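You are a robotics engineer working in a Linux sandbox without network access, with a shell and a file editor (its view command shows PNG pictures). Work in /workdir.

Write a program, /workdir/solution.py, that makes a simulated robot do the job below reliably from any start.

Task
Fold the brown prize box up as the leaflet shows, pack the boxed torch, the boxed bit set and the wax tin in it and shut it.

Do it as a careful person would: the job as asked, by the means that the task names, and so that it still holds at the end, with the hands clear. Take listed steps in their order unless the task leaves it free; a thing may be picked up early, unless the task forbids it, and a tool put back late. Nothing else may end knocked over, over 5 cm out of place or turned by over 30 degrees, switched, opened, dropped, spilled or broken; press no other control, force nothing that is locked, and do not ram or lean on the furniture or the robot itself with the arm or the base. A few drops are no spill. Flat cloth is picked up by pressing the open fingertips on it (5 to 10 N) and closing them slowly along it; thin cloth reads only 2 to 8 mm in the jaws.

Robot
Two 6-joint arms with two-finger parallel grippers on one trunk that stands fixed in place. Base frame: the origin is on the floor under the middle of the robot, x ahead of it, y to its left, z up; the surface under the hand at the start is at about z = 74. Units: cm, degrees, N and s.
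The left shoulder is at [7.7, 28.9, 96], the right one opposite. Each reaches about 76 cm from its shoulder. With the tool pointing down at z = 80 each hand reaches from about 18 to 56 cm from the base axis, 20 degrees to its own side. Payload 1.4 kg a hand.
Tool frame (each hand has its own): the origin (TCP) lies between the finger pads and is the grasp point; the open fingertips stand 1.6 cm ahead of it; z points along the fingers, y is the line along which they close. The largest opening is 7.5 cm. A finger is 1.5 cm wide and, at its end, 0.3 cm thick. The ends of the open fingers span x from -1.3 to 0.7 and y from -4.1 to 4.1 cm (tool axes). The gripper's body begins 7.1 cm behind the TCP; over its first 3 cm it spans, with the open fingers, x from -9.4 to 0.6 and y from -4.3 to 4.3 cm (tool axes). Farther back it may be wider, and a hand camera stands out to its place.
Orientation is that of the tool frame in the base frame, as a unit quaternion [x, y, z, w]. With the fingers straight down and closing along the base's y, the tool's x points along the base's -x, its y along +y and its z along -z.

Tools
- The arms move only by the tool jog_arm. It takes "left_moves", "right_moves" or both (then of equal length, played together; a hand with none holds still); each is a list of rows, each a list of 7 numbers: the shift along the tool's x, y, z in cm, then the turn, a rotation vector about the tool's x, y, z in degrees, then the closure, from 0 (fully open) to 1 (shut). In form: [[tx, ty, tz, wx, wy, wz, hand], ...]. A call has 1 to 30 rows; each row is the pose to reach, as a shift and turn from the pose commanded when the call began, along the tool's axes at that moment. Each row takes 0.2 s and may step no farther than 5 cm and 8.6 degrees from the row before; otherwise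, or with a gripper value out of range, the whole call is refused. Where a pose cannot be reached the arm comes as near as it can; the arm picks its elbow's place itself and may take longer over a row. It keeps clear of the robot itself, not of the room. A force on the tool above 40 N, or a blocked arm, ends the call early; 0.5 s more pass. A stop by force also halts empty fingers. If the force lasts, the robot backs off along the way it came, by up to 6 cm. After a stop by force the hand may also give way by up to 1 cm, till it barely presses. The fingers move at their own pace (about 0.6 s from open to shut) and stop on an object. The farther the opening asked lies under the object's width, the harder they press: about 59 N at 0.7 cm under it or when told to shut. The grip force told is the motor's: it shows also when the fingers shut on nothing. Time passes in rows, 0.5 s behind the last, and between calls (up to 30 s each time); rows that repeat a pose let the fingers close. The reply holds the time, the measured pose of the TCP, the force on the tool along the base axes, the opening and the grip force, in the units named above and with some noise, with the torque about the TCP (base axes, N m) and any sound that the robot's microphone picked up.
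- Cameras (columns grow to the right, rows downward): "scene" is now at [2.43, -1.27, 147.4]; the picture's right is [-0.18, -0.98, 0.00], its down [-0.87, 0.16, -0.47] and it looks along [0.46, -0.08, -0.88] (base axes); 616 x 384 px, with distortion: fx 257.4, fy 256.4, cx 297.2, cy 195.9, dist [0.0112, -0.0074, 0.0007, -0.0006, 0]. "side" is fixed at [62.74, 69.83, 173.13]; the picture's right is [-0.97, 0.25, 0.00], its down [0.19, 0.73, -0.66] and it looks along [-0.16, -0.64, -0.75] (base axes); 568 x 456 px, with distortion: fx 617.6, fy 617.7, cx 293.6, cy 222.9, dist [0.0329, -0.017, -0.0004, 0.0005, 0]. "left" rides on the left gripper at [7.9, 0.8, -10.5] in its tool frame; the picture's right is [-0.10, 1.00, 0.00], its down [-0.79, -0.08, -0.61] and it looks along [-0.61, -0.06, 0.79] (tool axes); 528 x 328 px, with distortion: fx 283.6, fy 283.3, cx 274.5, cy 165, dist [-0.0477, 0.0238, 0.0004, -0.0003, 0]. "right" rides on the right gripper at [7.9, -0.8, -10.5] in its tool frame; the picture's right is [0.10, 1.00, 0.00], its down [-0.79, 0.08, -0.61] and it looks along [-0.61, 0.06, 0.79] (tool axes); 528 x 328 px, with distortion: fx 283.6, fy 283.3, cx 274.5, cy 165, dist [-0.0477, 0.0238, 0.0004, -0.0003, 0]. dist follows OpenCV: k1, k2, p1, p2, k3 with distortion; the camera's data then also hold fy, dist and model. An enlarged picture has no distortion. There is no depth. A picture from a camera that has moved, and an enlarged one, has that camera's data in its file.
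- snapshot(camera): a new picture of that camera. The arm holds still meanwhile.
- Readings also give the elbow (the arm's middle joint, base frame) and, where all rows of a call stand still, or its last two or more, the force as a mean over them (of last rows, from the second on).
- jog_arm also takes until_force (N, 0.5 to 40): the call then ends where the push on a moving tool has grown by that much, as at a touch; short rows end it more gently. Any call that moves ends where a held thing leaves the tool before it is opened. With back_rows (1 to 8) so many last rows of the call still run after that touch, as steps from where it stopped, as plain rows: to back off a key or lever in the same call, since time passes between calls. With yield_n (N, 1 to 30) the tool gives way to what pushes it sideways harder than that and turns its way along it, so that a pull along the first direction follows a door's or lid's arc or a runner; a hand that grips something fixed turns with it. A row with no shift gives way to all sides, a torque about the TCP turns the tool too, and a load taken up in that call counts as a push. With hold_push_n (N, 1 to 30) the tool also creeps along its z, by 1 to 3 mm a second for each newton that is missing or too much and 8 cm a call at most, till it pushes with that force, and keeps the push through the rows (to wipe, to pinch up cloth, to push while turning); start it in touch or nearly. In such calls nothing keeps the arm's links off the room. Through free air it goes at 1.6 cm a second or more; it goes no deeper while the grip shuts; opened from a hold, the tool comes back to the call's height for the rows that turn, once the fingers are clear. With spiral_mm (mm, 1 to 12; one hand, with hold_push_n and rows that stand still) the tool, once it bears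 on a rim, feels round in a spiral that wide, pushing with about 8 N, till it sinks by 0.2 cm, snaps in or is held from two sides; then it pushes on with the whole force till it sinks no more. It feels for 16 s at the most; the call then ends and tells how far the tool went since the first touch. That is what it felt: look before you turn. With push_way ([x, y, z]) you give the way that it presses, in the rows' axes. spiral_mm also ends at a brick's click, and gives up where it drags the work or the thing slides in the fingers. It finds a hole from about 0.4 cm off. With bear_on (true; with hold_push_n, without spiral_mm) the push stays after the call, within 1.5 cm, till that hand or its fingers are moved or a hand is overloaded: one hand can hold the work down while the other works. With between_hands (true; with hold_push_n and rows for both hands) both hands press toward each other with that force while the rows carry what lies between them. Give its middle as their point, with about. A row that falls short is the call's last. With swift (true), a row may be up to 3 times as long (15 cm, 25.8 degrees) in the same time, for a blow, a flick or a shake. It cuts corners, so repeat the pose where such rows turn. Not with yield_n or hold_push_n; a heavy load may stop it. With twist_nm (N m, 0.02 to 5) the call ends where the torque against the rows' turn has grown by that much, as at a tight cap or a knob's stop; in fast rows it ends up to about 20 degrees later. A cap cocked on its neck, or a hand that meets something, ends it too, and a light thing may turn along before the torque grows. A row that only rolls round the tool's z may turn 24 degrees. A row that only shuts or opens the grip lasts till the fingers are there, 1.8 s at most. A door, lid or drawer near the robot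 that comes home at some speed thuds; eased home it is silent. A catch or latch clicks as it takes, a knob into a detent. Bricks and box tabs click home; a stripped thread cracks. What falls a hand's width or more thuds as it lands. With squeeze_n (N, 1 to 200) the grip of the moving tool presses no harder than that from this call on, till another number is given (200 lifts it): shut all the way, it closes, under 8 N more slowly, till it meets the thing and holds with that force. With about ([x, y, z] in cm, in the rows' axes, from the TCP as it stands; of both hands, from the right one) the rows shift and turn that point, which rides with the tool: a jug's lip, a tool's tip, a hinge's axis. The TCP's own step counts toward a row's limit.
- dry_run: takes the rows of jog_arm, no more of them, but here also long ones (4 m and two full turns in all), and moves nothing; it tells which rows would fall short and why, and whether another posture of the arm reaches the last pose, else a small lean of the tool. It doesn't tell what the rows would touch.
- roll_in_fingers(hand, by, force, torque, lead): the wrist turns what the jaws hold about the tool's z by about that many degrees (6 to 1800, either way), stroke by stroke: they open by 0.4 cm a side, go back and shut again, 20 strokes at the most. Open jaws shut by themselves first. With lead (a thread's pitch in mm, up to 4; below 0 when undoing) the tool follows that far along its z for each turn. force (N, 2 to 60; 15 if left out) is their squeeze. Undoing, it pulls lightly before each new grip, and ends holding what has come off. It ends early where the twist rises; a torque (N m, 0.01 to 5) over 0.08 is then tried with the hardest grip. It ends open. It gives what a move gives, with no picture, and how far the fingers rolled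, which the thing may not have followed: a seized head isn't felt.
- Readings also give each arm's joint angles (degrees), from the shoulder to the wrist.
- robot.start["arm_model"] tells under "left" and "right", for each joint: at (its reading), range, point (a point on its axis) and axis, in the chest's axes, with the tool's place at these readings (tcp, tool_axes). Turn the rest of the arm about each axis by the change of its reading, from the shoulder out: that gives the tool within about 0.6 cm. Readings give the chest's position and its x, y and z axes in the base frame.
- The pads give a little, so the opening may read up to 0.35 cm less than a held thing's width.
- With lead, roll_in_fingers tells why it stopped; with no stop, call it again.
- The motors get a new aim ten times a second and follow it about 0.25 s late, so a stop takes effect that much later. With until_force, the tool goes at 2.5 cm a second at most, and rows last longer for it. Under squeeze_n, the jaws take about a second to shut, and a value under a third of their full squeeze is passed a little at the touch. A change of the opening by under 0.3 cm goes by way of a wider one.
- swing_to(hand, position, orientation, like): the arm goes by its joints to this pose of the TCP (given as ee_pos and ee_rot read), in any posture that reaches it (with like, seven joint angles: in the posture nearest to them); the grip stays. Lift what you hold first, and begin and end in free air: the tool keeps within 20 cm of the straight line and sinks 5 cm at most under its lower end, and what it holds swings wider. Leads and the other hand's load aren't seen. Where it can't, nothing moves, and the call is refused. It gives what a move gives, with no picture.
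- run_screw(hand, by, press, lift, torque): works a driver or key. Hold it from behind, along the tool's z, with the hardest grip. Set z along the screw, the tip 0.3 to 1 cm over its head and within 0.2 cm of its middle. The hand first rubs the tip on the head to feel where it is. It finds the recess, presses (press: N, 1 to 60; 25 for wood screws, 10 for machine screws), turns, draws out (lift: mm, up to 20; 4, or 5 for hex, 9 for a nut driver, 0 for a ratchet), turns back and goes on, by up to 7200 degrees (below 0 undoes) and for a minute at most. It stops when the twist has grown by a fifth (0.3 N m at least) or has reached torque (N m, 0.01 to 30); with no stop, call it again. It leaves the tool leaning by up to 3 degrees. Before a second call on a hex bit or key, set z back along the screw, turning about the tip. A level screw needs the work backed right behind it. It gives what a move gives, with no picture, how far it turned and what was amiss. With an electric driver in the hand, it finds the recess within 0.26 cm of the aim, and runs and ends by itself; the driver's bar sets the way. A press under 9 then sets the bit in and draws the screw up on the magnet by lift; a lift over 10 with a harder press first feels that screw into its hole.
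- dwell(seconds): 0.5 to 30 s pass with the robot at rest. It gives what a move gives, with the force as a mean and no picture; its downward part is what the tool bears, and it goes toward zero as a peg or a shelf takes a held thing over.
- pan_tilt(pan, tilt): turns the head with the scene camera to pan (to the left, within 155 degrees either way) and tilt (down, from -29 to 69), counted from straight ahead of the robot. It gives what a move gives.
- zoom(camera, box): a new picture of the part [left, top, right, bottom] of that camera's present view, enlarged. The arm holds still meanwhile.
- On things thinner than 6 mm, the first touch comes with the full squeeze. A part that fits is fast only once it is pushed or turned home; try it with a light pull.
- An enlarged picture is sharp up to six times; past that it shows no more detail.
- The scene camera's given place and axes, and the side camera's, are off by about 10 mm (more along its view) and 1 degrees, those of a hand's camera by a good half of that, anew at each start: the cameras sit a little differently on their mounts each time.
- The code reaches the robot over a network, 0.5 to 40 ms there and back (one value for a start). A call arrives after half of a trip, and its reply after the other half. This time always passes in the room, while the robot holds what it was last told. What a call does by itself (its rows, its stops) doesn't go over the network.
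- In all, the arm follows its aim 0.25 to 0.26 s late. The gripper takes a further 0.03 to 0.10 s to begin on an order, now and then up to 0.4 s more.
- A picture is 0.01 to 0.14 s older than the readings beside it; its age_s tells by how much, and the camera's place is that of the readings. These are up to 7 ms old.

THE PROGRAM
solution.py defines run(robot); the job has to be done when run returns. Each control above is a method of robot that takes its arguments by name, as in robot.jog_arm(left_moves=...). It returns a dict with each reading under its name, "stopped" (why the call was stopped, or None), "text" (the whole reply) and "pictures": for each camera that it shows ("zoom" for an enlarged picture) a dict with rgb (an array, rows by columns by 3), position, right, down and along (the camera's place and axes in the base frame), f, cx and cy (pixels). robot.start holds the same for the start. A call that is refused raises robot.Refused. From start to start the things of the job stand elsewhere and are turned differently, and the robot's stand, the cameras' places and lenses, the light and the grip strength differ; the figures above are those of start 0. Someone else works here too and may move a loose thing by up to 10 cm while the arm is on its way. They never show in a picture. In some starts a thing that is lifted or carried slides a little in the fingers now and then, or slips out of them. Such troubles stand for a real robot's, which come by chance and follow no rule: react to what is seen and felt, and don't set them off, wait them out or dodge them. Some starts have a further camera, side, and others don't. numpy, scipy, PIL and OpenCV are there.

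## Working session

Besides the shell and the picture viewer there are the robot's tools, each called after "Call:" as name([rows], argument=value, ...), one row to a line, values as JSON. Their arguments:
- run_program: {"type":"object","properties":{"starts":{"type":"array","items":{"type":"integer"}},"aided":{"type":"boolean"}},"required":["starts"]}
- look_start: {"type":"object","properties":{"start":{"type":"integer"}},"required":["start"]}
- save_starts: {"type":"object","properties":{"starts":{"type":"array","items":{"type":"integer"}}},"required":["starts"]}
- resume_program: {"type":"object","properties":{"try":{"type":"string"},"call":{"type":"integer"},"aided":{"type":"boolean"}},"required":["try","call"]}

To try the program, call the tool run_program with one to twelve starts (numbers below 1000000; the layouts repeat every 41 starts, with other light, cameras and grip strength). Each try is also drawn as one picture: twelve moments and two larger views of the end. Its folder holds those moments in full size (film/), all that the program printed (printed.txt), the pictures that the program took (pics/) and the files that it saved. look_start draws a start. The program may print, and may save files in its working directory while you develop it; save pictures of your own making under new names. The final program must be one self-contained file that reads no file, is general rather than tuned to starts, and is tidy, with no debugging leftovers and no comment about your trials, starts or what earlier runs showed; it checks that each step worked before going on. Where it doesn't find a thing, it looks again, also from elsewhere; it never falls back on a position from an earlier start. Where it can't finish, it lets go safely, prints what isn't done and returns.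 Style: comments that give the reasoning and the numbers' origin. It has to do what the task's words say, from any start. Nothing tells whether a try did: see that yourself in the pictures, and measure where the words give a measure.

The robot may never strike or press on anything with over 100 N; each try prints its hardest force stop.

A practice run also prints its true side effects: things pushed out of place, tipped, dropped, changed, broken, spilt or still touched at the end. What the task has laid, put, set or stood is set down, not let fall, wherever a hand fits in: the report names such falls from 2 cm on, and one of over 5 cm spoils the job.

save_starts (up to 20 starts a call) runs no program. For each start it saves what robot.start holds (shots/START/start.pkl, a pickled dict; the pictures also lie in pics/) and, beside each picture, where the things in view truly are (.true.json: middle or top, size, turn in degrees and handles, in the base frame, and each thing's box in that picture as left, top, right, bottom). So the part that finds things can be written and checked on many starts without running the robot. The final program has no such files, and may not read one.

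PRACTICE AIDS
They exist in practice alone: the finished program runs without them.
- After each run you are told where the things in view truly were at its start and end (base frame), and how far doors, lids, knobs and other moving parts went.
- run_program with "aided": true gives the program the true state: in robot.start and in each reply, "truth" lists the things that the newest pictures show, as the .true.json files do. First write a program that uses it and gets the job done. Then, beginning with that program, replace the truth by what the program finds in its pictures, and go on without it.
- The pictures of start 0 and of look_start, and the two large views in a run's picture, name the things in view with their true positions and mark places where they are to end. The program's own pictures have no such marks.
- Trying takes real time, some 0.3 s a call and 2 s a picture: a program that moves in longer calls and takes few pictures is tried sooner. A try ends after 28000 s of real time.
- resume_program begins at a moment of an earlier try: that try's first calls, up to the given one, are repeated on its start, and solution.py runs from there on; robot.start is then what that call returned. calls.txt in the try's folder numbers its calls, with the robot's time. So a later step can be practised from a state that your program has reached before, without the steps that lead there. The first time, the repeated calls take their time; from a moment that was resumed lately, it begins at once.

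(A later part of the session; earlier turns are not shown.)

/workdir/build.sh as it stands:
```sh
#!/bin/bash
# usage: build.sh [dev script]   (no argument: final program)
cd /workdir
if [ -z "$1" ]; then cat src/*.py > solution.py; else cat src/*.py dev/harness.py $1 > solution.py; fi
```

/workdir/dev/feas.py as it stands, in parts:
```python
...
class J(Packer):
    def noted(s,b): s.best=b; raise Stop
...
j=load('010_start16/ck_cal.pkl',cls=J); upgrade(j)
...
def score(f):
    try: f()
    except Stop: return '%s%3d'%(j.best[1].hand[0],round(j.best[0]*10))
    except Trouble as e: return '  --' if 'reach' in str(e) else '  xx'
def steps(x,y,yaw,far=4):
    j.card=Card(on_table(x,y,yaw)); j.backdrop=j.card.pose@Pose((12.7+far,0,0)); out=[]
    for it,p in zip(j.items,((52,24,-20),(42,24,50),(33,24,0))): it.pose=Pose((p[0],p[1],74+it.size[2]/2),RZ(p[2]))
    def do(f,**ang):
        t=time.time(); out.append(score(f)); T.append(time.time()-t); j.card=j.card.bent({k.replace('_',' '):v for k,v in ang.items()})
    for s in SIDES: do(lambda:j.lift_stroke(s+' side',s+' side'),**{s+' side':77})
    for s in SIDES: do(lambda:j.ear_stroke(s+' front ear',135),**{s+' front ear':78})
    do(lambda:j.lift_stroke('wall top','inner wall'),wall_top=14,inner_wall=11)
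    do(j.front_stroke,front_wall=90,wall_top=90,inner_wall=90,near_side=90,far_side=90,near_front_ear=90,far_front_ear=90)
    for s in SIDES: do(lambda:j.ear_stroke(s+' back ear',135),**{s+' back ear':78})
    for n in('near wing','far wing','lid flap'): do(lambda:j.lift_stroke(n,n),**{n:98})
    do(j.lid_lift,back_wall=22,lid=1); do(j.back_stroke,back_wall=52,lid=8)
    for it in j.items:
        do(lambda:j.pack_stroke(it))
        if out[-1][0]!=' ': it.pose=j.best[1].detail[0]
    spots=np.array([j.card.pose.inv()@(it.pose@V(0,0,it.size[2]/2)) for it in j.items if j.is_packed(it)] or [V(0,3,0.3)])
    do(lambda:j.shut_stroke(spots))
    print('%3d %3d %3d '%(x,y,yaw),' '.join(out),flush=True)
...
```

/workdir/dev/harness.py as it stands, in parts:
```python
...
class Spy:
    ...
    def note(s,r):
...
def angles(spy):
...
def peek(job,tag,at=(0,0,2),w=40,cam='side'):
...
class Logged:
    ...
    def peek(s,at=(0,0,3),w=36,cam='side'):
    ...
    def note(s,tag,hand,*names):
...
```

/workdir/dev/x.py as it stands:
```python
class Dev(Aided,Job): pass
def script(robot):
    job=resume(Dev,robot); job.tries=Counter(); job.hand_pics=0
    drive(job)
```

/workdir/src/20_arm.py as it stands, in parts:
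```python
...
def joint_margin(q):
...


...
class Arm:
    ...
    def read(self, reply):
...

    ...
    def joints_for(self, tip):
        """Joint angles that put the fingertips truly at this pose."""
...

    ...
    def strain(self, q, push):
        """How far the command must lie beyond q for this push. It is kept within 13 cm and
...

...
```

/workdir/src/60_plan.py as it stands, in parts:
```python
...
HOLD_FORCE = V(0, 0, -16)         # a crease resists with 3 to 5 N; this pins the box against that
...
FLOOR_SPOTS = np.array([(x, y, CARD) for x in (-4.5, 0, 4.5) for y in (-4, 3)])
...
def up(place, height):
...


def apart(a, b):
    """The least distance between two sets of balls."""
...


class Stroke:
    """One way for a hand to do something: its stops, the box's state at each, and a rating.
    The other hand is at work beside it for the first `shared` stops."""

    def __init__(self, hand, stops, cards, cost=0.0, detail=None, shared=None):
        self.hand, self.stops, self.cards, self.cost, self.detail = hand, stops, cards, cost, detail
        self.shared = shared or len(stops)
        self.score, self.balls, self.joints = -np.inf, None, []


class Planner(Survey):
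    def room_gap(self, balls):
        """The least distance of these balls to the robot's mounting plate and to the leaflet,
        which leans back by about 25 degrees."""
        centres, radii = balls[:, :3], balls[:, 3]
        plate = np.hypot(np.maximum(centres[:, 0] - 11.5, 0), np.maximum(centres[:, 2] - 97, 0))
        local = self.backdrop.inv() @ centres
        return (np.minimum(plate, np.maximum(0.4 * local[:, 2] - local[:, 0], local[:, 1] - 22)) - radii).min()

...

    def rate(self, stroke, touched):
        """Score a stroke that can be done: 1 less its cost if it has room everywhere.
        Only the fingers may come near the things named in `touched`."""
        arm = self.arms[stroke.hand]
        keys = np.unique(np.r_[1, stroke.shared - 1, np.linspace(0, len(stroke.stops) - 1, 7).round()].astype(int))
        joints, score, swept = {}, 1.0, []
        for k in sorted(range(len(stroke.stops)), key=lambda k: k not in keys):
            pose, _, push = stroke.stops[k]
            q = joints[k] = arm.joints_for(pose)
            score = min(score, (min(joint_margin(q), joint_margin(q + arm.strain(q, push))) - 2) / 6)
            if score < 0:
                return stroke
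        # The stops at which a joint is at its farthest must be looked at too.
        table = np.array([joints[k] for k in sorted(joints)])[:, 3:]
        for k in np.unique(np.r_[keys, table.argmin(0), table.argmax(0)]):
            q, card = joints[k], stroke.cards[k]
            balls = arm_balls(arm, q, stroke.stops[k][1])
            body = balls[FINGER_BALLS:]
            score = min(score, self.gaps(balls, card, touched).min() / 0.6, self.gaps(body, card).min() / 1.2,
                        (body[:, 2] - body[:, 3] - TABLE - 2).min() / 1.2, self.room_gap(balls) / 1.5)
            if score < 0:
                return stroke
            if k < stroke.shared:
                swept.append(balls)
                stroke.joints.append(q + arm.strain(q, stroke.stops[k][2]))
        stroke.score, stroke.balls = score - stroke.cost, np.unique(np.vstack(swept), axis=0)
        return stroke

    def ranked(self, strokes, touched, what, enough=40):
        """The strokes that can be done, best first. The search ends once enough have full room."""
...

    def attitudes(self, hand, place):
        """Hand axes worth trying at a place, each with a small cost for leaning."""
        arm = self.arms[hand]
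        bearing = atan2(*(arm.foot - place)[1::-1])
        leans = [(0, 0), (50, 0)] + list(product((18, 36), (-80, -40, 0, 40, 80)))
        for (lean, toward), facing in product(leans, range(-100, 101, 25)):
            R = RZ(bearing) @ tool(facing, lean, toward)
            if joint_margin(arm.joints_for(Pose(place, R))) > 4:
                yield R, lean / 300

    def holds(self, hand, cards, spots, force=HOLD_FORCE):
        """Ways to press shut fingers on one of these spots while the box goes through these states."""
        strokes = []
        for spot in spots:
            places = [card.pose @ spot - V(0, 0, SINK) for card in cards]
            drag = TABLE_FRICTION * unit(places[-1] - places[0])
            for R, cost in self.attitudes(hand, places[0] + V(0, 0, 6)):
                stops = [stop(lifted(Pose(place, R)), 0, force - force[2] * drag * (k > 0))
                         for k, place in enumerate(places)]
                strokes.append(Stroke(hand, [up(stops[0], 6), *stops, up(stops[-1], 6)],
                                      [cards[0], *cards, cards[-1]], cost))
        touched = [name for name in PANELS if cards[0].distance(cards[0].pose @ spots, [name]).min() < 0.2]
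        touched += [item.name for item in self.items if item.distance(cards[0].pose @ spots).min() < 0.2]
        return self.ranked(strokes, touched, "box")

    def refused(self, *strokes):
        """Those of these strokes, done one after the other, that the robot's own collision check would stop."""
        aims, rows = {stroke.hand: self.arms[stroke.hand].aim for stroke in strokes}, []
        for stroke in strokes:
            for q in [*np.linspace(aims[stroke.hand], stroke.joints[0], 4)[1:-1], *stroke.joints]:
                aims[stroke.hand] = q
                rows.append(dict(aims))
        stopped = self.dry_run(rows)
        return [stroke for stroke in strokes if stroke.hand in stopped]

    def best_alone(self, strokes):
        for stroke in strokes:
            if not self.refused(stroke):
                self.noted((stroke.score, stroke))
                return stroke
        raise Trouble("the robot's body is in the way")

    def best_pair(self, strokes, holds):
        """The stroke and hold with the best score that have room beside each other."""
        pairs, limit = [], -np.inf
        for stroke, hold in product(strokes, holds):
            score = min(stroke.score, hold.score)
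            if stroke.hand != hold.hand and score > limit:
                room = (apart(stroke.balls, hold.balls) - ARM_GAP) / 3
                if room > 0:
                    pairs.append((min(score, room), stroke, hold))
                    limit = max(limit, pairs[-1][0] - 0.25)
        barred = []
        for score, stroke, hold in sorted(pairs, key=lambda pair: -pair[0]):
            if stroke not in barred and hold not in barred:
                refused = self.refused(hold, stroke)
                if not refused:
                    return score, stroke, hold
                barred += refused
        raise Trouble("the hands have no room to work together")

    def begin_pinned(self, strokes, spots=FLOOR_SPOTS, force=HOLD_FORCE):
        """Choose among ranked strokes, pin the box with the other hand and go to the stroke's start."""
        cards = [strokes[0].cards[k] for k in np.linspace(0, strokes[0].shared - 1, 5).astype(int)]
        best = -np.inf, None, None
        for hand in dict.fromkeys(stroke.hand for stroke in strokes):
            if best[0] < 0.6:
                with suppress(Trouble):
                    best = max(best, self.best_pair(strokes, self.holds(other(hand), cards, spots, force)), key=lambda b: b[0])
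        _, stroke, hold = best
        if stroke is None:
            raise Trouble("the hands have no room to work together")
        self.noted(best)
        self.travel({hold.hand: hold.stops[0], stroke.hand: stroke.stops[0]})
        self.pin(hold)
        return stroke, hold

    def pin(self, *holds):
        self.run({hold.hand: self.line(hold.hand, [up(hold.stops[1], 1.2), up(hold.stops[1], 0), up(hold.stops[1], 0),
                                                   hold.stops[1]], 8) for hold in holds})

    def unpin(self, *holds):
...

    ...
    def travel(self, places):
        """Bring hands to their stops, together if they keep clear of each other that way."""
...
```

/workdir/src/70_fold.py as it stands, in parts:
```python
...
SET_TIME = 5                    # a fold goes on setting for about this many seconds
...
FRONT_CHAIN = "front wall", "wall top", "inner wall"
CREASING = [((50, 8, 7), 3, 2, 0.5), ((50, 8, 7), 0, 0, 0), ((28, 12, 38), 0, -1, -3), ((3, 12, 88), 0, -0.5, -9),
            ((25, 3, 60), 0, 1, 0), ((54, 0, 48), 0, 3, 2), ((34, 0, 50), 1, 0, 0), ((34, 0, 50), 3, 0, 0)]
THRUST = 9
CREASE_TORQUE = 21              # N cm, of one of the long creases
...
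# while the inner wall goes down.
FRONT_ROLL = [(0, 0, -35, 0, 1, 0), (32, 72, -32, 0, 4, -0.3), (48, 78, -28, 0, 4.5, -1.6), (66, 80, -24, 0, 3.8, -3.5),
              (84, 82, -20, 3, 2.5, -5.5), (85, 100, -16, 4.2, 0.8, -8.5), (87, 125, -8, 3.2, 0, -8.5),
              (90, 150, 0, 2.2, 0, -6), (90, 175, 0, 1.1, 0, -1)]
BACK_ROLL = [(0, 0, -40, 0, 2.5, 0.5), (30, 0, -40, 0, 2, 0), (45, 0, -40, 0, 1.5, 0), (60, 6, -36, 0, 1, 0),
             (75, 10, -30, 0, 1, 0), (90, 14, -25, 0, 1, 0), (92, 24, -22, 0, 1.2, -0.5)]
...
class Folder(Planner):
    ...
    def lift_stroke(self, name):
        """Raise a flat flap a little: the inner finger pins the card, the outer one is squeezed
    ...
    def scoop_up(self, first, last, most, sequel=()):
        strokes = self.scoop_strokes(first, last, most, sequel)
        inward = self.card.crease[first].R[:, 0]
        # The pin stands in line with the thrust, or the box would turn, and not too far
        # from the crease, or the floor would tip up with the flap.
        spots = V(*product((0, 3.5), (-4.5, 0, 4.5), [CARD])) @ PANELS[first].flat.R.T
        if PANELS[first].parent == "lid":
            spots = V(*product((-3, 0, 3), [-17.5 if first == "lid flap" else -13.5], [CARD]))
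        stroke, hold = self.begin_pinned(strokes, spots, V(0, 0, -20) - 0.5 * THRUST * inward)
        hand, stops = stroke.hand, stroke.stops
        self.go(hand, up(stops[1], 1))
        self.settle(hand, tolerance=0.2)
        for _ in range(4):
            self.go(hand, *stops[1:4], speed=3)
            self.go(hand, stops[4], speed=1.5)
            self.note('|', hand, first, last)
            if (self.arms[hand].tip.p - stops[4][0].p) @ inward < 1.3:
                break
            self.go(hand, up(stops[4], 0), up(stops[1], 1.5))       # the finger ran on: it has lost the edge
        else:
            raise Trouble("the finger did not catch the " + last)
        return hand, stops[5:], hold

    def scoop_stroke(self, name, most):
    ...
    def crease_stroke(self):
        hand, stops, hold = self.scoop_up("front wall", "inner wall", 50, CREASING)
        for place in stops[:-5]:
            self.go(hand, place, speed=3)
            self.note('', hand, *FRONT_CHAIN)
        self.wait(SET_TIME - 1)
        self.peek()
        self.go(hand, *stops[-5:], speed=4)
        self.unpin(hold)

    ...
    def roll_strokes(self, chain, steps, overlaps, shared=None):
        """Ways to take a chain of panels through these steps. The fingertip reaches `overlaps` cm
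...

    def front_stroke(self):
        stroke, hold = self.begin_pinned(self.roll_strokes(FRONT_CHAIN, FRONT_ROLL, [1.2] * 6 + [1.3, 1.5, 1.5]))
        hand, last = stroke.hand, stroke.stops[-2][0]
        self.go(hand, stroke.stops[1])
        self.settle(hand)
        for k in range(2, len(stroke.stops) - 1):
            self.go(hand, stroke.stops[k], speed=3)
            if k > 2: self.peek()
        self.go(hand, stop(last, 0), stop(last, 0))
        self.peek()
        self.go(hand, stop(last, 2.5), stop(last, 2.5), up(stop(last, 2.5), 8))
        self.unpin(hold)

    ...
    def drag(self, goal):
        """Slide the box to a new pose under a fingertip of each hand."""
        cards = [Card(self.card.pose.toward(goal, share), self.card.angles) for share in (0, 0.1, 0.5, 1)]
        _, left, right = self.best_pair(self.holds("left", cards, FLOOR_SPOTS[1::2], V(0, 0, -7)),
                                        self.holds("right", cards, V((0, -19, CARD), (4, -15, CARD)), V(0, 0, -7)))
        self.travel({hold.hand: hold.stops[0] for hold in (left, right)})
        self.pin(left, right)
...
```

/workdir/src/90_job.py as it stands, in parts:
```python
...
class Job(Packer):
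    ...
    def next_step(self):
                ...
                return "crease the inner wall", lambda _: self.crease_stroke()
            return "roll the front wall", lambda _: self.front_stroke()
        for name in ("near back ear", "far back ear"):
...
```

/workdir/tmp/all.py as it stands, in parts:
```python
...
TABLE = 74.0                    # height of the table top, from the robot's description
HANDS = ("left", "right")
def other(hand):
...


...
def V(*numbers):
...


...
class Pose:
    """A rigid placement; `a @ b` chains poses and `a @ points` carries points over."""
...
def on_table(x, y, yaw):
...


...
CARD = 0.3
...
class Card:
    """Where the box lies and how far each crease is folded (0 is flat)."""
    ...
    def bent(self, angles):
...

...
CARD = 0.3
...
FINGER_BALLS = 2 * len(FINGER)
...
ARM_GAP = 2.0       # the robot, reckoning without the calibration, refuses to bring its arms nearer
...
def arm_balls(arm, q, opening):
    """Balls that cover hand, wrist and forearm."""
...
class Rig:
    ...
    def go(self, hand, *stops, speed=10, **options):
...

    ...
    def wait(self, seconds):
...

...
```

```bash
cd /workdir; python - <<'E'
s=open('src/60_plan.py').read()
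s=s.replace('''        self.score, self.balls, self.joints = -np.inf, None, []
''','''        self.score, self.balls, self.joints, self.touched = 1 - cost, None, [], ()
''')
a=s.index("    def rate(self"); b=s.index("    def attitudes")
s=s[:a]+'''    def rate(self, stroke):
        """Score a stroke: 1 less its cost if it has room everywhere. Only the fingers may come
        near the things that it names as touched."""
        arm, count = self.arms[stroke.hand], len(stroke.stops)
        stroke.score, joints, score, swept = -np.inf, [], 1.0, []
        for pose, _, push in stroke.stops:
            q = arm.joints_for(pose)
            score = min(score, (min(joint_margin(q), joint_margin(q + arm.strain(q, push))) - 2) / 6)
            if score < 0:
                return
            joints.append(q)
        wrist = np.array(joints)[:, 3:]
        for k in np.unique(np.r_[1, stroke.shared - 1, np.linspace(0, count - 1, 7).astype(int),
                                 wrist.argmin(0), wrist.argmax(0)]):
            q, card = joints[k], stroke.cards[k]
            balls = arm_balls(arm, q, stroke.stops[k][1])
            body = balls[FINGER_BALLS:]
            score = min(score, self.gaps(balls, card, stroke.touched).min() / 0.6, self.gaps(body, card).min() / 1.2,
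                        (body[:, 2] - body[:, 3] - TABLE - 2).min() / 1.2, self.room_gap(balls) / 1.5)
            if score < 0:
                return
            if k < stroke.shared:
                swept.append(balls)
                stroke.joints.append(q + arm.strain(q, stroke.stops[k][2]))
        stroke.score, stroke.balls = score - stroke.cost, np.unique(np.vstack(swept), axis=0)

'''+s[b:]
s=s.replace('''        return self.ranked(strokes, touched, "box")''','''        return allowed(strokes, touched)''')
s=s.replace('''class Planner(Survey):''','''def allowed(strokes, touched):
    """Let the fingers touch these things in these strokes."""
    for stroke in strokes:
        stroke.touched = touched
    return strokes


class Planner(Survey):''')
a=s.index("    def best_alone"); b=s.index("    def pin(self")
s=s[:a]+'''    def best_alone(self, strokes):
        """The stroke with the best score. Rating only lowers a score, so few need to be rated."""
        while strokes and (stroke := max(strokes, key=lambda stroke: stroke.score)).score > -np.inf:
            if stroke.balls is None:
                self.rate(stroke)
            elif self.refused(stroke):
                stroke.score = -np.inf
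            else:
                self.noted((stroke.score, stroke))
                return stroke
        raise NoRoom("no hand can get there")

    def best_pair(self, strokes, holds):
        """The stroke and hold with the best score that have room beside each other."""
        standing = np.array([arm_balls(arm := self.arms[hold.hand], arm.joints_for(hold.stops[1][0]), 0) for hold in holds])
        hands = np.array([hold.hand for hold in holds])
        room = np.full((len(strokes), len(holds)), np.inf)
        while room.size:
            scores = np.minimum(np.add.outer(*([way.score for way in ways] for ways in (strokes, holds))) - 1, room)
            row, column = np.unravel_index(scores.argmax(), scores.shape)
            stroke, hold = strokes[row], holds[column]
            if scores.max() == -np.inf:
                break
            if stroke.balls is None:
                self.rate(stroke)
            elif room[row, column] == np.inf:
                mates = standing[hands != stroke.hand, FINGER_BALLS - 3:]
                gaps = cdist(mates[..., :3].reshape(-1, 3), stroke.balls[:, :3]) - stroke.balls[:, 3]
                room[row] = -np.inf
                room[row, hands != stroke.hand] = elbow_room((gaps.min(1).reshape(mates.shape[:2]) - mates[..., 3]).min(1))
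            elif hold.balls is None:
                self.rate(hold)
            elif (exact := elbow_room(apart(stroke.balls, hold.balls))) < scores.max():
                room[row, column] = exact
            elif refused := self.refused(hold, stroke):
                refused[0].score = -np.inf
            else:
                self.noted((scores.max(), stroke, hold))
                return stroke, hold
        raise NoRoom("the hands have no room to work together")

    def begin_pinned(self, strokes, spots=FLOOR_SPOTS, force=HOLD_FORCE):
        """Choose among strokes, pin the box with the other hand and go to the stroke's start."""
        if not strokes:
            raise NoRoom("no hand can get there")
        cards = [strokes[0].cards[k] for k in np.linspace(0, strokes[0].shared - 1, 5).astype(int)]
        stroke, hold = self.best_pair(strokes, [hold for hand in HANDS for hold in self.holds(hand, cards, spots, force)])
        self.travel({hold.hand: hold.stops[0], stroke.hand: stroke.stops[0]})
        self.pin(hold)
        return stroke, hold

'''+s[b:]
s=s.replace('''class Stroke:''','''def elbow_room(gap):
    """The score for arms that come this near each other."""
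    return np.where(gap > ARM_GAP, (gap - ARM_GAP) / 3, -np.inf)


class NoRoom(Trouble):
    """The arms can't do a step where the box now lies."""


class Stroke:''')
s=s.replace("for q in [*np.linspace(aims[stroke.hand], stroke.joints[0], 4)[1:-1], *stroke.joints]:","for q in [*np.linspace(aims[stroke.hand], stroke.joints[0], 4)[1:-1], *stroke.joints[:13]]:")
open('src/60_plan.py','w').write(s)
import re
for f in('src/70_fold.py','src/80_pack.py'):
    s=open(f).read()
    s=re.sub(r'self\.ranked\(strokes, (\[.*\]), [\w".]+\)',r'allowed(strokes, \1)',s)
    s=s.replace("_, left, right = self.best_pair","left, right = self.best_pair")
    open(f,'w').write(s)
s=open('dev/feas.py').read()
s=s.replace("j.lift_stroke(s+' side',s+' side'),**{s+' side':77})","(setattr(j,'card',j.card.bent({s+' side':10})),j.scoop_stroke(s+' side',90)),**{s+' side':77})")
s=s.replace("do(lambda:j.lift_stroke('wall top','inner wall'),wall_top=14,inner_wall=11)","do(j.crease_stroke,front_wall=28,inner_wall=50)")
s=s.replace("j.lift_stroke(n,n),**{n:98}","(setattr(j,'card',j.card.bent({n:10})),j.scoop_stroke(n,175)),**{n:98}").replace("'reach' in","'no hand' in")
open('dev/feas.py','w').write(s)
E
grep -n "ranked" src/*; cat src/80_pack.py; ./build.sh dev/x.py; nproc; python dev/feas.py 38,-12,0 39,-6,0
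```

```text
src/80_pack.py:53:        picks = self.ranked(picks, [item.name], item.name, 16)
src/80_pack.py:66:        return self.ranked(strokes, [item.name, "floor"], "place for the " + item.name, 1)[0]


# ------------------------------------------------------------------ packing

# The part of the floor that the lid's wings and flap leave free, and a grid over it.
ZONE = V(-7.3, -6.7), V(7.3, 5.3)
ZONE_GRID = np.array([(x, y, 1.0) for x in np.linspace(-5.6, 5.6, 17) for y in np.linspace(-5, 3.6, 14)])
CARRY = 5.8             # clears the walls, which are 4.4 cm high


def zone_gap(points):
    return np.minimum(points[..., :2] - ZONE[0], ZONE[1] - points[..., :2]).min(-1)


def item_grip(item, turn, tilt, rock):
    """The fingertips' pose in an item's frame: astride its middle, 0.6 cm above its underside."""
    R = RZ(turn) @ RX(rock) @ tool(0, tilt)
    x, y, _ = R @ V(0.4, 0, 0.8)          # from the middle of the pads' contact to the tips
    return lifted(Pose((x, y, 0.6 - item.size[2] / 2 + item.size[1] / 2 * abs(sin(rock))), R))


class Packer(Folder):
    def is_packed(self, item):
        rim = (self.card.pose.inv() @ item.pose) @ item.rim
        return zone_gap(rim).min() > -0.5

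    def places_for(self, item):
        """Poses on the box's floor that leave room for the items still outside."""
        others = [thing for thing in self.items if thing is not item]
        inside = [thing.at(self.card.pose.inv() @ thing.pose) for thing in others if self.is_packed(thing)]
        waiting = [min(thing.radius, thing.size[0] / 2) + 0.2 for thing in others if not self.is_packed(thing)]
        free = np.min([zone_gap(ZONE_GRID)] + [thing.distance(ZONE_GRID) for thing in inside], 0)
        places = []
        for spot, yaw in product(ZONE_GRID[free > item.size[1] / 2], range(0, 360, 15)):
            laid = item.at(Pose((*spot[:2], CARD + item.size[2] / 2), RZ(yaw)))
            if zone_gap(laid.pose @ item.rim).min() < 0 or any(
                    min(thing.distance(laid.pose @ item.rim).min(), laid.distance(thing.pose @ thing.rim).min()) < 0.9
                    for thing in inside):
                continue
            spots = [ZONE_GRID[np.minimum(free, laid.distance(ZONE_GRID) - 0.5) > radius] for radius in waiting]
            if all(map(len, spots)) and (len(spots) < 2 or cdist(*spots).max() > sum(waiting)):
                places.append(self.card.pose @ laid.pose)
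        if not places:
            raise Trouble("there is no room in the box for the " + item.name)
        return places

    def carry_stroke(self, item, places):
        wide, picks = item.size[1] + 2.2, []
        for hand, turn, tilt, rock in product(HANDS, range(0, 360, 30 if item.round else 180),
                                              (0, -15, 15, -30, 30, 42), (0, -12, 12)):
            down = stop(item.pose @ item_grip(item, turn, tilt, rock), wide)
            picks.append(Stroke(hand, [up(down, CARRY), down], [self.card] * 2, abs(tilt) / 100 + abs(rock) / 40, (turn, tilt)))
        picks = self.ranked(picks, [item.name], item.name, 16)
        chance, strokes = np.random.default_rng(0), []
        for pick, _ in product(picks[:24], range(60)):
            place, rock = places[chance.integers(len(places))], chance.choice((0, 0, -10, 10))
            first = stop(item.pose @ item_grip(item, *pick.detail, 0), 0)
            last = stop(place @ item_grip(item, *pick.detail, rock), item.size[1] + 0.8)
            # The hand turns the way round that its roll joint allows.
            change = np.subtract(*(self.arms[pick.hand].joints_for(end[0]) for end in (last, first)))
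            turn = change[0] - change[5] + wrap(place.yaw - item.pose.yaw - change[0] + change[5])
            way = [up(stop(Pose(first[0].p + share * (last[0].p - first[0].p), RZ(share * turn) @ first[0].R), item.size[1]),
                      CARRY) for share in (0.25, 0.5, 0.75)]
            strokes.append(Stroke(pick.hand, [*pick.stops, *way, up(last, CARRY), last], [self.card] * 7,
                                  pick.cost + abs(rock) / 40, (place, first)))
        return self.ranked(strokes, [item.name, "floor"], "place for the " + item.name, 1)[0]

    def pack_stroke(self, item):
        stroke = self.carry_stroke(item, self.places_for(item))
        self.noted((stroke.score, stroke))
        hand, arm = stroke.hand, self.arms[stroke.hand]
        above, down, *way, over, last = stroke.stops
        self.travel({hand: above})
        self.peek(cam=hand)
        self.go(hand, down, down, speed=8)
        self.go(hand, *[stop(down[0], 0)] * 4, squeeze_n=30)
        print('grip', arm.opening)
        self.go(hand, up(stroke.detail[1], CARRY), *[place[0] for place in way], over[0], speed=14)
        self.peek(cam=hand)
        self.go(hand, last[0].shifted(V(0, 0, -0.2)), speed=6)
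        arm.asked_opening = arm.opening
        self.go(hand, last, last, last, over, squeeze_n=200)
        item.pose = stroke.detail[0]
2
               ns   fs  nfe  ffe  pre roll  nbe  fbe   nW   fW flap lift back  tor  bit  tin shutTraceback (most recent call last):
  File "/workdir/dev/feas.py", line 35, in <module>
    T=[]; steps(*map(float,a.split(',')))
          ~~~~~^^^^^^^^^^^^^^^^^^^^^^^^^^
  File "/workdir/dev/feas.py", line 27, in steps
    do(lambda:j.pack_stroke(it))
    ~~^^^^^^^^^^^^^^^^^^^^^^^^^^
  File "/workdir/dev/feas.py", line 18, in do
    t=time.time(); out.append(score(f)); T.append(time.time()-t); j.card=j.card.bent({k.replace('_',' '):v for k,v in ang.items()})
                              ~~~~~^^^
  File "/workdir/dev/feas.py", line 11, in score
    try: f()
         ~^^
  File "/workdir/dev/feas.py", line 27, in <lambda>
    do(lambda:j.pack_stroke(it))
              ~~~~~~~~~~~~~^^^^
  File "/workdir/tmp/all.py", line 1474, in pack_stroke
    stroke = self.carry_stroke(item, self.places_for(item))
  File "/workdir/tmp/all.py", line 1458, in carry_stroke
    picks = self.ranked(picks, [item.name], item.name, 16)
            ^^^^^^^^^^^
AttributeError: 'J' object has no attribute 'ranked'
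```

```bash
cd /workdir; python - <<'E'
s=open('src/80_pack.py').read()
s=s.replace('''        picks = self.ranked(picks, [item.name], item.name, 16)
''','''        for pick in allowed(picks, [item.name]):
            self.rate(pick)
        picks = sorted((pick for pick in picks if pick.joints), key=lambda pick: -pick.score)
''').replace('''        return self.ranked(strokes, [item.name, "floor"], "place for the " + item.name, 1)[0]''','''        return self.best_alone(allowed(strokes, [item.name, "floor"]))''').replace("        self.noted((stroke.score, stroke))\n","")
open('src/80_pack.py','w').write(s)
E
./build.sh dev/x.py; python dev/feas.py 38,-12,0 39,-6,0 35,-8,0 42,-10,0
```

```text
               ns   fs  nfe  ffe  pre roll  nbe  fbe   nW   fW flap lift back  tor  bit  tin shut
 38 -12   0  r  9 r  5 l  7 l  6 l  9 l  9 r  7 r  7 r  7 r  5 r  9 r  9 r  3 l 10 l  7 l  6 r  9
 39  -6   0  r  9 r  5 l  7 l  6 l  9 l  9 r  7 r  6 r  6 r  6 r  9 r  9 r  4 l  8 l 10 l  9 r  9
 35  -8   0  l  6 r  5 l  7 l  6 l  9 l  9 r  7 r  7 r  6 r  6 r  9 r  9 r  3 l  8 l 10 l  6 r  6
 42 -10   0  r  9 r  5 l  7 l  6 l  7 l  9 r  7 r  7 r  7 r  6 r  9 r  9 r  3 l  8 l  7 l  7 r  9
[1.2 1.3 1.9 1.8 1.4 1.1 1.4 1.5 1.  0.7 0.6 1.2 2.3 0.8 1.6 2.9 0.6]
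```

Call:
resume_program(try="runs/045_start16", call=240, aided=true)

```text
start 16: the program ran to its end; ended at 538 s after 50 calls; force stops 0; side effects: none; picture: runs/049_start16/film.png
truly, at the start (base frame, cm): brown prize box middle [40.1, -11.9, 74.1], turned -177.0 degrees; boxed torch middle [54.6, 19.0, 75.3], turned -179.0 degrees; brown prize box inside top [40.1, -12.1, 74.3], turned -177.0 degrees; boxed bit set middle [30.2, 15.0, 75.0], turned -155.0 degrees; wax tin middle [40.4, 21.6, 75.0], turned 174.0 degrees; brown prize box right side middle [29.4, -12.4, 74.1], turned to 0.0 degrees (shut 90.0, open 0.0); brown prize box right front ear middle [29.0, -2.5, 74.1], turned to -0.0 degrees (shut 90.0, open 0.0); brown prize box right back ear middle [29.8, -22.0, 74.1], turned to 0.0 degrees (shut 90.0, open 0.0); brown prize box front wall middle [39.7, -2.2, 74.1], turned to -0.0 degrees (shut 90.0, open 0.0); steel ball middle [37.3, 32.0, 75.9], turned -90.0 degrees; brown prize box wall top middle [39.5, 0.2, 74.1], turned to 0.0 degrees (shut 90.0, open 0.0); brown prize box inner wall middle [39.4, 2.5, 74.1], turned to 0.0 degrees (shut 90.0, open 0.0); steel ball middle [37.3, 36.0, 75.9], turned -90.0 degrees; brown prize box back wall middle [40.5, -21.6, 74.1], turned to -0.0 degrees (shut 90.0, open 0.0); teal cell middle [41.5, 33.8, 75.7], turned -90.0 degrees; thumb nut middle [30.2, 39.5, 74.6], turned -90.0 degrees
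truly, at the end (base frame, cm): brown prize box middle [39.1, -11.7, 74.1], turned 178.0 degrees; boxed torch middle [54.6, 19.0, 75.3], turned -179.0 degrees; brown prize box inside top [39.1, -11.9, 74.3], turned 178.0 degrees; boxed bit set middle [30.2, 15.0, 75.0], turned -155.0 degrees; wax tin middle [40.4, 21.6, 75.0], turned 174.0 degrees; thumb nut middle [30.2, 39.5, 74.6], turned -90.0 degrees; thumb nut middle [30.2, 45.5, 74.6], turned -90.0 degrees; steel ball middle [37.3, 36.0, 75.9], turned -90.0 degrees; steel ball middle [37.3, 40.0, 75.9], turned -90.0 degrees; steel ball middle [37.3, 32.0, 75.9], turned -90.0 degrees; steel ball middle [37.3, 44.0, 75.9], turned -90.0 degrees; brown prize box right lid wing middle [28.7, -30.6, 74.2], turned to 0.2 degrees (shut 90.0, open 0.0); teal cell middle [41.5, 33.8, 75.7], turned -90.0 degrees; teal cell middle [41.5, 42.2, 75.7], turned -90.0 degrees; brown prize box lid flap middle [38.1, -39.4, 74.2], turned to 0.1 degrees (shut 90.0, open 0.0); brown prize box right back ear middle [29.6, -21.0, 76.1], turned to -0.1 degrees (shut 90.0, open 0.0)
truly, parts that move: brown prize box right side turns from 90 (shut) to 0 (open) degrees: 0 at the start, 0 to 74.9 on the way, 73.6 at the end; brown prize box right front ear turns from 90 (shut) to 0 (open) degrees: -0 at the start, -0 to 77.4 on the way, 77 at the end; brown prize box right back ear turns from 90 (shut) to 0 (open) degrees: 0 at the start, -0.1 to 0 on the way, -0.1 at the end; brown prize box front wall turns from 90 (shut) to 0 (open) degrees: -0 at the start, -0.1 to 57.2 on the way, 18.5 at the end; brown prize box wall top turns from 90 (shut) to 0 (open) degrees: 0 at the start, 0 to 14.6 on the way, 1.1 at the end; brown prize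 box inner wall turns from 90 (shut) to 0 (open) degrees: 0 at the start, 0 to 99.4 on the way, 55.5 at the end; brown prize box back wall turns from 90 (shut) to 0 (open) degrees: -0 at the start, -0 to 0.2 on the way, 0.1 at the end; brown prize box right lid wing turns from 90 (shut) to 0 (open) degrees: 0.2 at the start, 0.2 to 0.2 on the way, 0.2 at the end
resumed 045_start16 240
crease inner wall <0.88 l[ 0 15]z[0 4] r[-4 -4]z[-2 -5]> |:23,1e0.4,-0.1 :35,4,4e0.7,-0.0 :46,7,6e0.6,-0.3 :52,7,6e0.2,0.2 :49,8,8e0.1,-0.0 :33,15,29e0.2,0.2 :-0,8,93e0.1,-0.5 [256]  l[ 0.2 12.1  1.6]e[ 0.2 -0.2 -0.5]o0.2F[ 0  1 -7] (39.1,-11.8,-2.1) fw=-0 wt=7 iw=94
[260 507s] (38.1,-12.0,-0.5) iw=53
roll front wall <0.94 l[ 0 15]z[0 6] r[-4 -4]z[-1 -3]> [270]  l[ 0.3 10.6  5.6]e[ 0.3 -0.8  0.3]o0.0F[-1 -2 -1] (39.1,-11.7,-2.1) fw=38 wt=4 iw=67
[272]  l[0.3 8.8 6.1]e[ 0.3 -0.8  0.2]o0.0F[-1 -3 -3] (39.1,-11.7,-2.0) fw=49 wt=6 iw=74
[274]  l[0.3 7.5 5.8]e[ 0.3 -0.1 -0.3]o0.0F[-1 -3 -3] (39.1,-11.7,-2.0) fw=57 wt=8 iw=84
[276]  l[0.2 7.8 4.8]e[ 0.2  0.7 -0.3]o3.0F[-1 -4 -7] (39.1,-11.7,-2.1) fw=41 wt=9 iw=99 ffe=73
[278]  l[ 0.  10.2  1.6]e[ 0.   2.9 -2.6]o4.3F[-2 -3 -4] (39.1,-11.7,-2.1) fw=0 wt=4 iw=79 fs=73 ffe=73
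[280]  l[-0.2 10.6  0.8]e[-0.2  3.7 -2.6]o3.2F[-1 -4 -4] (39.1,-11.7,-2.1) fw=7 wt=3 iw=79 fs=73 ffe=73
[282]  l[-0.2 10.8  1.1]e[-0.2  4.  -1.6]o2.2F[-1 -5 -4] (39.1,-11.7,-2.1) fw=12 wt=4 iw=82 fs=73 ffe=73
[284]  l[-0.2 11.2  1.2]e[-0.2  4.  -0.8]o1.2F[ 0 -5 -2] (39.1,-11.7,-2.1) fw=12 wt=5 iw=83 fs=73 ffe=73
[286]  l[-0.2 11.6  1.5]e[-0.2  4.4 -0.6]o0.2F[ 0 -6  0] (39.1,-11.8,-2.1) fw=14 wt=5 iw=81 fs=73 ffe=73
[290 538s] (38.1,-12.0,-0.6) fw=18 iw=56 fs=73 ffe=73
HALT roll the front wall
end call 290 t 537.8 cpu 4
```

```bash
cd /workdir; python - <<'E'
s=open('src/70_fold.py').read()
a=s.index("CREASING = ["); b=s.index("THRUST = 9")
s=s[:a]+'''CREASING = [((50, 8, 7), 3, 2, 0.5), ((50, 8, 7), 0, 0, 0), ((28, 12, 38), 0, -1, -3), ((3, 10, 84), 0, -0.5, -8),
            ((18, 0, 52), 0, 0, 0), ((18, 0, 50), 3, 0, 0)]
'''+s[b:]
s=s.replace("for place in stops[:-5]:","for place in stops[:-3]:").replace("self.go(hand, *stops[-5:], speed=4)","self.go(hand, *stops[-3:], speed=5)")
a=s.index("FRONT_ROLL = ["); b=s.index("BACK_ROLL = [")
s=s[:a]+'''FRONT_RAISE = [(0, 0, -40, 0, 2, 1.5), (35, 0, -40, 0, 3, 3), (55, 0, -40, 0, 4.5, 3), (75, 0, -35, 0, 5.5, 1.5),
               (96, 0, -25, 0, 6.5, -1)]
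FRONT_ROLL = [(0, 0, -25, 0, 0.5, 0), (73, 66, -24, 0, 2.3, -2), (86, 82, -20, 3, 1.8, -5), (86, 100, -16, 4.2, 0.5, -8),
              (87, 125, -8, 3.2, 0, -8.5), (90, 150, 0, 2.2, 0, -6), (90, 175, 0, 1.1, 0, -1)]
'''+s[b:]
s=s.replace("[1.2] * 6 + [1.3, 1.5, 1.5]","[1.0] * 4 + [1.2, 1.5, 1.5]")
s=s.replace('''    def front_stroke(self):''','''    def raise_stroke(self):
        stroke, hold = self.begin_pinned(self.roll_strokes(FRONT_CHAIN[:2], FRONT_RAISE, [0.9] * len(FRONT_RAISE)))
        self.go(stroke.hand, stroke.stops[1])
        self.go(stroke.hand, *stroke.stops[2:-1], speed=4)
        self.wait(SET_TIME - 1)
        self.peek()
        self.go(stroke.hand, up(stroke.stops[-3], 0), up(stroke.stops[1], 2), stroke.stops[0])
        self.unpin(hold)

    def front_stroke(self):''')
s=s.replace('allowed(strokes, [*chain, "lid flap"])','allowed(strokes, [*chain, "inner wall", "lid flap"])')
open('src/70_fold.py','w').write(s)
s=open('src/90_job.py').read()
s=s.replace('''            return "roll the front''','''            if angles["front wall"] < 42:
                return "raise the front wall", lambda _: self.raise_stroke()
            return "roll the front''')
open('src/90_job.py','w').write(s)
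s=open('dev/harness.py').read()
s=s.replace("'front wall':28,'inner wall':50}","'front wall':18,'inner wall':50},'raise the front wall':{'front wall':55}")
open('dev/harness.py','w').write(s)
E
./build.sh dev/x.py; python dev/mock0.py 16 45 240 | cut -c1-100 | head -4
```

```text
crease inner wall <0.94 l[ 0 15]z[0 4] r[-4 -4]z[-3 -1]> |:-0,0e1.6,1.3 |:-0,0e1.6,1.3 |:-0,0e1.6,1.

raise front wall <1.00 l[ 0 13]z[0 6] r[-4 -4]z[0 0]> 
roll front wall <0.94 l[ 0 10]z[0 4] r[-4 -4]z[-1 -3]> 
```

Call:
resume_program(try="runs/045_start16", call=240, aided=true)

```text
start 16: the program ran to its end; ended at 529 s after 29 calls; force stops 0; side effects: none; picture: runs/050_start16/film.png
truly, at the start (base frame, cm): brown prize box middle [40.1, -11.9, 74.1], turned -177.0 degrees; boxed torch middle [54.6, 19.0, 75.3], turned -179.0 degrees; brown prize box inside top [40.1, -12.1, 74.3], turned -177.0 degrees; boxed bit set middle [30.2, 15.0, 75.0], turned -155.0 degrees; wax tin middle [40.4, 21.6, 75.0], turned 174.0 degrees; brown prize box right side middle [29.4, -12.4, 74.1], turned to 0.0 degrees (shut 90.0, open 0.0); brown prize box right front ear middle [29.0, -2.5, 74.1], turned to -0.0 degrees (shut 90.0, open 0.0); brown prize box right back ear middle [29.8, -22.0, 74.1], turned to 0.0 degrees (shut 90.0, open 0.0); brown prize box front wall middle [39.7, -2.2, 74.1], turned to -0.0 degrees (shut 90.0, open 0.0); steel ball middle [37.3, 32.0, 75.9], turned -90.0 degrees; brown prize box wall top middle [39.5, 0.2, 74.1], turned to 0.0 degrees (shut 90.0, open 0.0); brown prize box inner wall middle [39.4, 2.5, 74.1], turned to 0.0 degrees (shut 90.0, open 0.0); steel ball middle [37.3, 36.0, 75.9], turned -90.0 degrees; brown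 prize box back wall middle [40.5, -21.6, 74.1], turned to -0.0 degrees (shut 90.0, open 0.0); teal cell middle [41.5, 33.8, 75.7], turned -90.0 degrees; thumb nut middle [30.2, 39.5, 74.6], turned -90.0 degrees
truly, at the end (base frame, cm): brown prize box middle [39.1, -11.9, 74.1], turned 178.0 degrees; boxed torch middle [54.6, 19.0, 75.3], turned -179.0 degrees; brown prize box inside top [39.1, -12.0, 74.3], turned 178.0 degrees; boxed bit set middle [30.2, 15.0, 75.0], turned -155.0 degrees; wax tin middle [40.4, 21.6, 75.0], turned 174.0 degrees; thumb nut middle [30.2, 39.5, 74.6], turned -90.0 degrees; thumb nut middle [30.2, 45.5, 74.6], turned -90.0 degrees; steel ball middle [37.3, 36.0, 75.9], turned -90.0 degrees; steel ball middle [37.3, 40.0, 75.9], turned -90.0 degrees; steel ball middle [37.3, 32.0, 75.9], turned -90.0 degrees; steel ball middle [37.3, 44.0, 75.9], turned -90.0 degrees; brown prize box right lid wing middle [28.7, -30.7, 74.2], turned to 0.2 degrees (shut 90.0, open 0.0); teal cell middle [41.5, 33.8, 75.7], turned -90.0 degrees; teal cell middle [41.5, 42.2, 75.7], turned -90.0 degrees; brown prize box lid flap middle [38.1, -39.5, 74.2], turned to 0.1 degrees (shut 90.0, open 0.0); brown prize box right back ear middle [29.6, -21.2, 76.1], turned to -0.1 degrees (shut 90.0, open 0.0)
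truly, parts that move: brown prize box right side turns from 90 (shut) to 0 (open) degrees: 0 at the start, 0 to 74.9 on the way, 74.5 at the end; brown prize box right front ear turns from 90 (shut) to 0 (open) degrees: -0 at the start, -0 to 77.1 on the way, 77 at the end; brown prize box right back ear turns from 90 (shut) to 0 (open) degrees: 0 at the start, -0.1 to 0 on the way, -0.1 at the end; brown prize box front wall turns from 90 (shut) to 0 (open) degrees: -0 at the start, -0.1 to 51.2 on the way, 8.8 at the end; brown prize box wall top turns from 90 (shut) to 0 (open) degrees: 0 at the start, -1.5 to 14.5 on the way, -1.5 at the end; brown prize box inner wall turns from 90 (shut) to 0 (open) degrees: 0 at the start, 0 to 87.2 on the way, 39.1 at the end; brown prize box back wall turns from 90 (shut) to 0 (open) degrees: -0 at the start, -0 to 0.2 on the way, 0.1 at the end; brown prize box right lid wing turns from 90 (shut) to 0 (open) degrees: 0.2 at the start, 0.2 to 0.2 on the way, 0.2 at the end
resumed 045_start16 240
crease inner wall <0.94 l[ 0 15]z[0 4] r[-4 -4]z[-3 -1]> |:22,0e0.4,-0.2 :35,5,4e0.8,0.1 :46,7,6e0.7,-0.2 :51,7,5e0.2,0.2 :48,8,8e0.1,-0.1 :31,14,30e0.3,0.2 :-0,9,86e0.2,-0.4 [254]  l[ 0.1 12.2  1.6]e[ 0.1 -0.2 -0.4]o0.2F[-1  1 -6] (39.1,-11.9,-2.0) fw=-0 wt=8 iw=87
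[258 505s] (38.0,-12.1,-0.5) fw=16 iw=49
raise front wall <1.00 l[ 0 14]z[0 6] r[-4 -4]z[0 0]> [265]  l[0.5 4.4 5.7]e[ 0.5 -3.2  1.6]o0.0F[ 0 -1 -2] (39.1,-11.9,-2.0) fw=9 wt=-0 iw=44
[269 529s] (38.0,-12.1,-0.5) fw=9 wt=-2 iw=39
HALT raise the front wall
end call 269 t 528.7 cpu 3
```

```bash
cd /workdir; python - <<'E'
s=open('src/70_fold.py').read()
a=s.index("CREASING = ["); b=s.index("THRUST = 9")
s=s[:a]+'''CREASING = [((50, 8, 7), 3, 2, 0.5), ((50, 8, 7), 0, 0, 0), ((72, 8, 7), 0, 1.5, 0), ((95, 8, 7), 0, 2.5, -1),
            ((62, 12, 42), 0, -1, -4), ((28, 11, 85), 0, -1.5, -8), ((47, 0, 52), 0, 0, 0), ((47, 0, 50), 3, 0, 0)]
'''+s[b:]
s=s.replace('''            self.note('', hand, *FRONT_CHAIN)
''','''            self.note('', hand, *FRONT_CHAIN)
            if place is stops[-6]:
                self.wait(SET_TIME - 2)
''')
s=s.replace("[(0, 0, -40, 0, 2, 1.5), (35, 0, -40, 0, 3, 3), (55, 0, -40, 0, 4.5, 3),","[(0, 0, -40, 0, 5, 0.5), (35, 0, -40, 0, 6, 2), (55, 0, -40, 0, 5.5, 2.5),")
s=s.replace("up(stroke.stops[-3], 0), up(stroke.stops[1], 2), stroke.stops[0])","up(stroke.stops[-3], 0), up(stroke.stops[-3], 7))")
open('src/70_fold.py','w').write(s)
s=open('src/90_job.py').read()
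s=s.replace('angles["front wall"] < 42','angles["front wall"] < 36')
open('src/90_job.py','w').write(s)
E
./build.sh dev/x.py; python dev/mock0.py 16 45 240 | cut -c1-60 | head -1
```

```text
crease inner wall TROUBLE the hands have no room to work tog
```

```bash
cd /workdir; cat > tmp/t1.py <<'E'
import sys;sys.path.insert(0,'/workdir/dev')
from feas import *
G=J.crease_stroke.__globals__
for last in((28,11,85),(24,11,82),(20,11,80),(14,11,82)):
    G['CREASING'][5]=(last,0,-1.5,-8); G['CREASING'][4]=((58,12,38),0,-1,-4); out=[]
    for p in((38,-12,0),(38,-6,0),(35,-8,0),(42,-8,0),(38,0,0),(38,-6,12),(38,-6,-12)):
        j.card=Card(on_table(*p),{n:76 for n in('near side','far side','near front ear','far front ear')}); j.backdrop=j.card.pose@Pose((17,0,0))
        for it in j.items: it.pose=Pose((50,40,75))
        out.append(score(j.crease_stroke))
    print(last,out)
E
python tmp/t1.py
```

```text
(28, 11, 85) ['  xx', 'l  1', 'l  1', '  xx', 'l  6', 'l  2', 'l  1']
(24, 11, 82) ['l  1', 'l  2', 'l  3', 'l -7', 'l  8', 'l -1', 'l  3']
(20, 11, 80) ['l  1', 'l  2', 'l  3', 'l  1', 'l  8', 'l -1', 'l  4']
(14, 11, 82) ['l  1', 'l  2', 'l  3', 'l  1', 'l  8', 'l -1', 'l  4']
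```

```bash
cd /workdir; python - <<'E'
s=open('src/70_fold.py').read()
s=s.replace('''        stroke, hold = self.begin_pinned(strokes, spots, V(0, 0, -20)''','''        elif first == "front wall":
            spots = V(*product((-3, 0, 3), (-5, -14), [CARD]))
        stroke, hold = self.begin_pinned(strokes, spots, V(0, 0, -20)''')
open('src/70_fold.py','w').write(s)
E
sed -i 's/for last in(.*):/for last in((28,11,85),(24,11,82)):/' tmp/t1.py; ./build.sh dev/x.py; python tmp/t1.py
```

```text
(28, 11, 85) ['l  6', 'l  8', 'l  8', 'l  6', 'l  9', 'l  6', 'l  8']
(24, 11, 82) ['l  6', 'l  8', 'l  8', 'l  8', 'l  9', 'l  8', 'l  8']
```

Call:
resume_program(try="runs/045_start16", call=240, aided=true)

```text
start 16: the program ran to its end; ended at 543 s after 49 calls; force stops 0; side effects: none; picture: runs/051_start16/film.png
truly, at the start (base frame, cm): brown prize box middle [40.1, -11.9, 74.1], turned -177.0 degrees; boxed torch middle [54.6, 19.0, 75.3], turned -179.0 degrees; brown prize box inside top [40.1, -12.1, 74.3], turned -177.0 degrees; boxed bit set middle [30.2, 15.0, 75.0], turned -155.0 degrees; wax tin middle [40.4, 21.6, 75.0], turned 174.0 degrees; brown prize box right side middle [29.4, -12.4, 74.1], turned to 0.0 degrees (shut 90.0, open 0.0); brown prize box right front ear middle [29.0, -2.5, 74.1], turned to -0.0 degrees (shut 90.0, open 0.0); brown prize box right back ear middle [29.8, -22.0, 74.1], turned to 0.0 degrees (shut 90.0, open 0.0); brown prize box front wall middle [39.7, -2.2, 74.1], turned to -0.0 degrees (shut 90.0, open 0.0); steel ball middle [37.3, 32.0, 75.9], turned -90.0 degrees; brown prize box wall top middle [39.5, 0.2, 74.1], turned to 0.0 degrees (shut 90.0, open 0.0); brown prize box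 inner wall middle [39.4, 2.5, 74.1], turned to 0.0 degrees (shut 90.0, open 0.0); steel ball middle [37.3, 36.0, 75.9], turned -90.0 degrees; brown prize box back wall middle [40.5, -21.6, 74.1], turned to -0.0 degrees (shut 90.0, open 0.0); teal cell middle [41.5, 33.8, 75.7], turned -90.0 degrees; thumb nut middle [30.2, 39.5, 74.6], turned -90.0 degrees
truly, at the end (base frame, cm): brown prize box middle [39.1, -11.9, 74.1], turned 178.0 degrees; boxed torch middle [54.6, 19.0, 75.3], turned -179.0 degrees; brown prize box inside top [39.1, -12.1, 74.3], turned 178.0 degrees; boxed bit set middle [30.2, 15.0, 75.0], turned -155.0 degrees; wax tin middle [40.4, 21.6, 75.0], turned 174.0 degrees; thumb nut middle [30.2, 39.5, 74.6], turned -90.0 degrees; thumb nut middle [30.2, 45.5, 74.6], turned -90.0 degrees; steel ball middle [37.3, 36.0, 75.9], turned -90.0 degrees; steel ball middle [37.3, 40.0, 75.9], turned -90.0 degrees; steel ball middle [37.3, 32.0, 75.9], turned -90.0 degrees; steel ball middle [37.3, 44.0, 75.9], turned -90.0 degrees; brown prize box right lid wing middle [28.6, -30.7, 74.2], turned to 0.3 degrees (shut 90.0, open 0.0); teal cell middle [41.5, 33.8, 75.7], turned -90.0 degrees; teal cell middle [41.5, 42.2, 75.7], turned -90.0 degrees; brown prize box lid flap middle [38.1, -39.5, 74.2], turned to 0.1 degrees (shut 90.0, open 0.0); brown prize box right back ear middle [29.6, -21.2, 76.1], turned to 0.0 degrees (shut 90.0, open 0.0)
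truly, parts that move: brown prize box right side turns from 90 (shut) to 0 (open) degrees: 0 at the start, 0 to 74.9 on the way, 74.9 at the end; brown prize box right front ear turns from 90 (shut) to 0 (open) degrees: -0 at the start, -0 to 98.9 on the way, 77.1 at the end; brown prize box right back ear turns from 90 (shut) to 0 (open) degrees: 0 at the start, -0.1 to 0 on the way, 0 at the end; brown prize box front wall turns from 90 (shut) to 0 (open) degrees: -0 at the start, -0 to 92.9 on the way, 52 at the end; brown prize box wall top turns from 90 (shut) to 0 (open) degrees: 0 at the start, 0 to 13.6 on the way, 1.3 at the end; brown prize box inner wall turns from 90 (shut) to 0 (open) degrees: 0 at the start, 0 to 81.8 on the way, 45.3 at the end; brown prize box back wall turns from 90 (shut) to 0 (open) degrees: -0 at the start, -0.1 to 3.2 on the way, 0.1 at the end; brown prize box right lid wing turns from 90 (shut) to 0 (open) degrees: 0.2 at the start, 0.2 to 0.3 on the way, 0.3 at the end
resumed 045_start16 240
crease inner wall <0.64 l[ 0 15]z[-5  4] r[ -3 -14]z[ 0 -3]> |:24,1e0.6,0.1 :34,4,4e1.0,0.6 :41,6,5e0.7,0.4 :48,7,5e0.1,0.2 :41,9,10e0.5,0.3 :64,10,9e0.2,0.1 :93,7,5e0.3,0.1 :84,14,15e1.4,-0.7 :34,12,77e0.1,-0.8 [259]  l[-0.1 11.1  3.2]e[-0.1  0.  -1. ]o0.2F[-1  1 -5] (39.1,-11.9,-2.0) fw=32 wt=10 iw=82 ns=73
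[263 515s] (38.0,-12.2,-0.6) fw=47 iw=45 ns=73
roll front wall <0.94 l[ 0 13]z[0 4] r[-4 -4]z[-1 -3]> [273]  l[0.1 7.  6.5]e[ 0.1 -0.1 -0.2]o0.0F[-1 -2 -2] (39.1,-11.9,-2.1) fw=80 iw=51 nfe=86 ffe=86
[275]  l[0.1 6.7 5.3]e[0.1 0.  0.2]o3.1F[ 0 -2 -7] (39.1,-11.9,-2.0) fw=89 wt=5 iw=64 nfe=90 ffe=92
[277]  l[0.1 6.9 4.7]e[ 0.1 -0.2  0.6]o4.2F[  0  -1 -12] (39.1,-11.9,-2.1) fw=92 wt=5 iw=69 nfe=95 ffe=97
[279]  l[0.1 6.3 4.7]e[ 0.1 -0.4  1.4]o3.2F[  0  -1 -16] (39.1,-11.9,-2.1) fw=92 wt=6 iw=75 nfe=96 fs=73 ffe=98
[281]  l[0.2 6.2 4.7]e[ 0.2 -0.7  2. ]o2.2F[  0   0 -15] (39.1,-11.9,-2.1) fw=92 wt=6 iw=79 ns=74 nfe=96 fs=74 ffe=98
[283]  l[0.2 6.3 4.9]e[ 0.2 -0.8  2.8]o1.2F[  1   0 -10] (39.1,-11.9,-2.1) fw=92 wt=8 iw=77 ns=75 nfe=96 fs=74 ffe=98
[285]  l[0.3 6.4 4.9]e[ 0.3 -0.8  2.8]o0.0F[ 1  0 -8] (39.1,-11.9,-2.1) fw=89 wt=9 iw=79 ns=75 nfe=89 fs=75 ffe=92
[289 543s] (38.0,-12.1,-0.6) fw=52 ns=75 fs=75
HALT roll the front wall
end call 289 t 543.0 cpu 3
```

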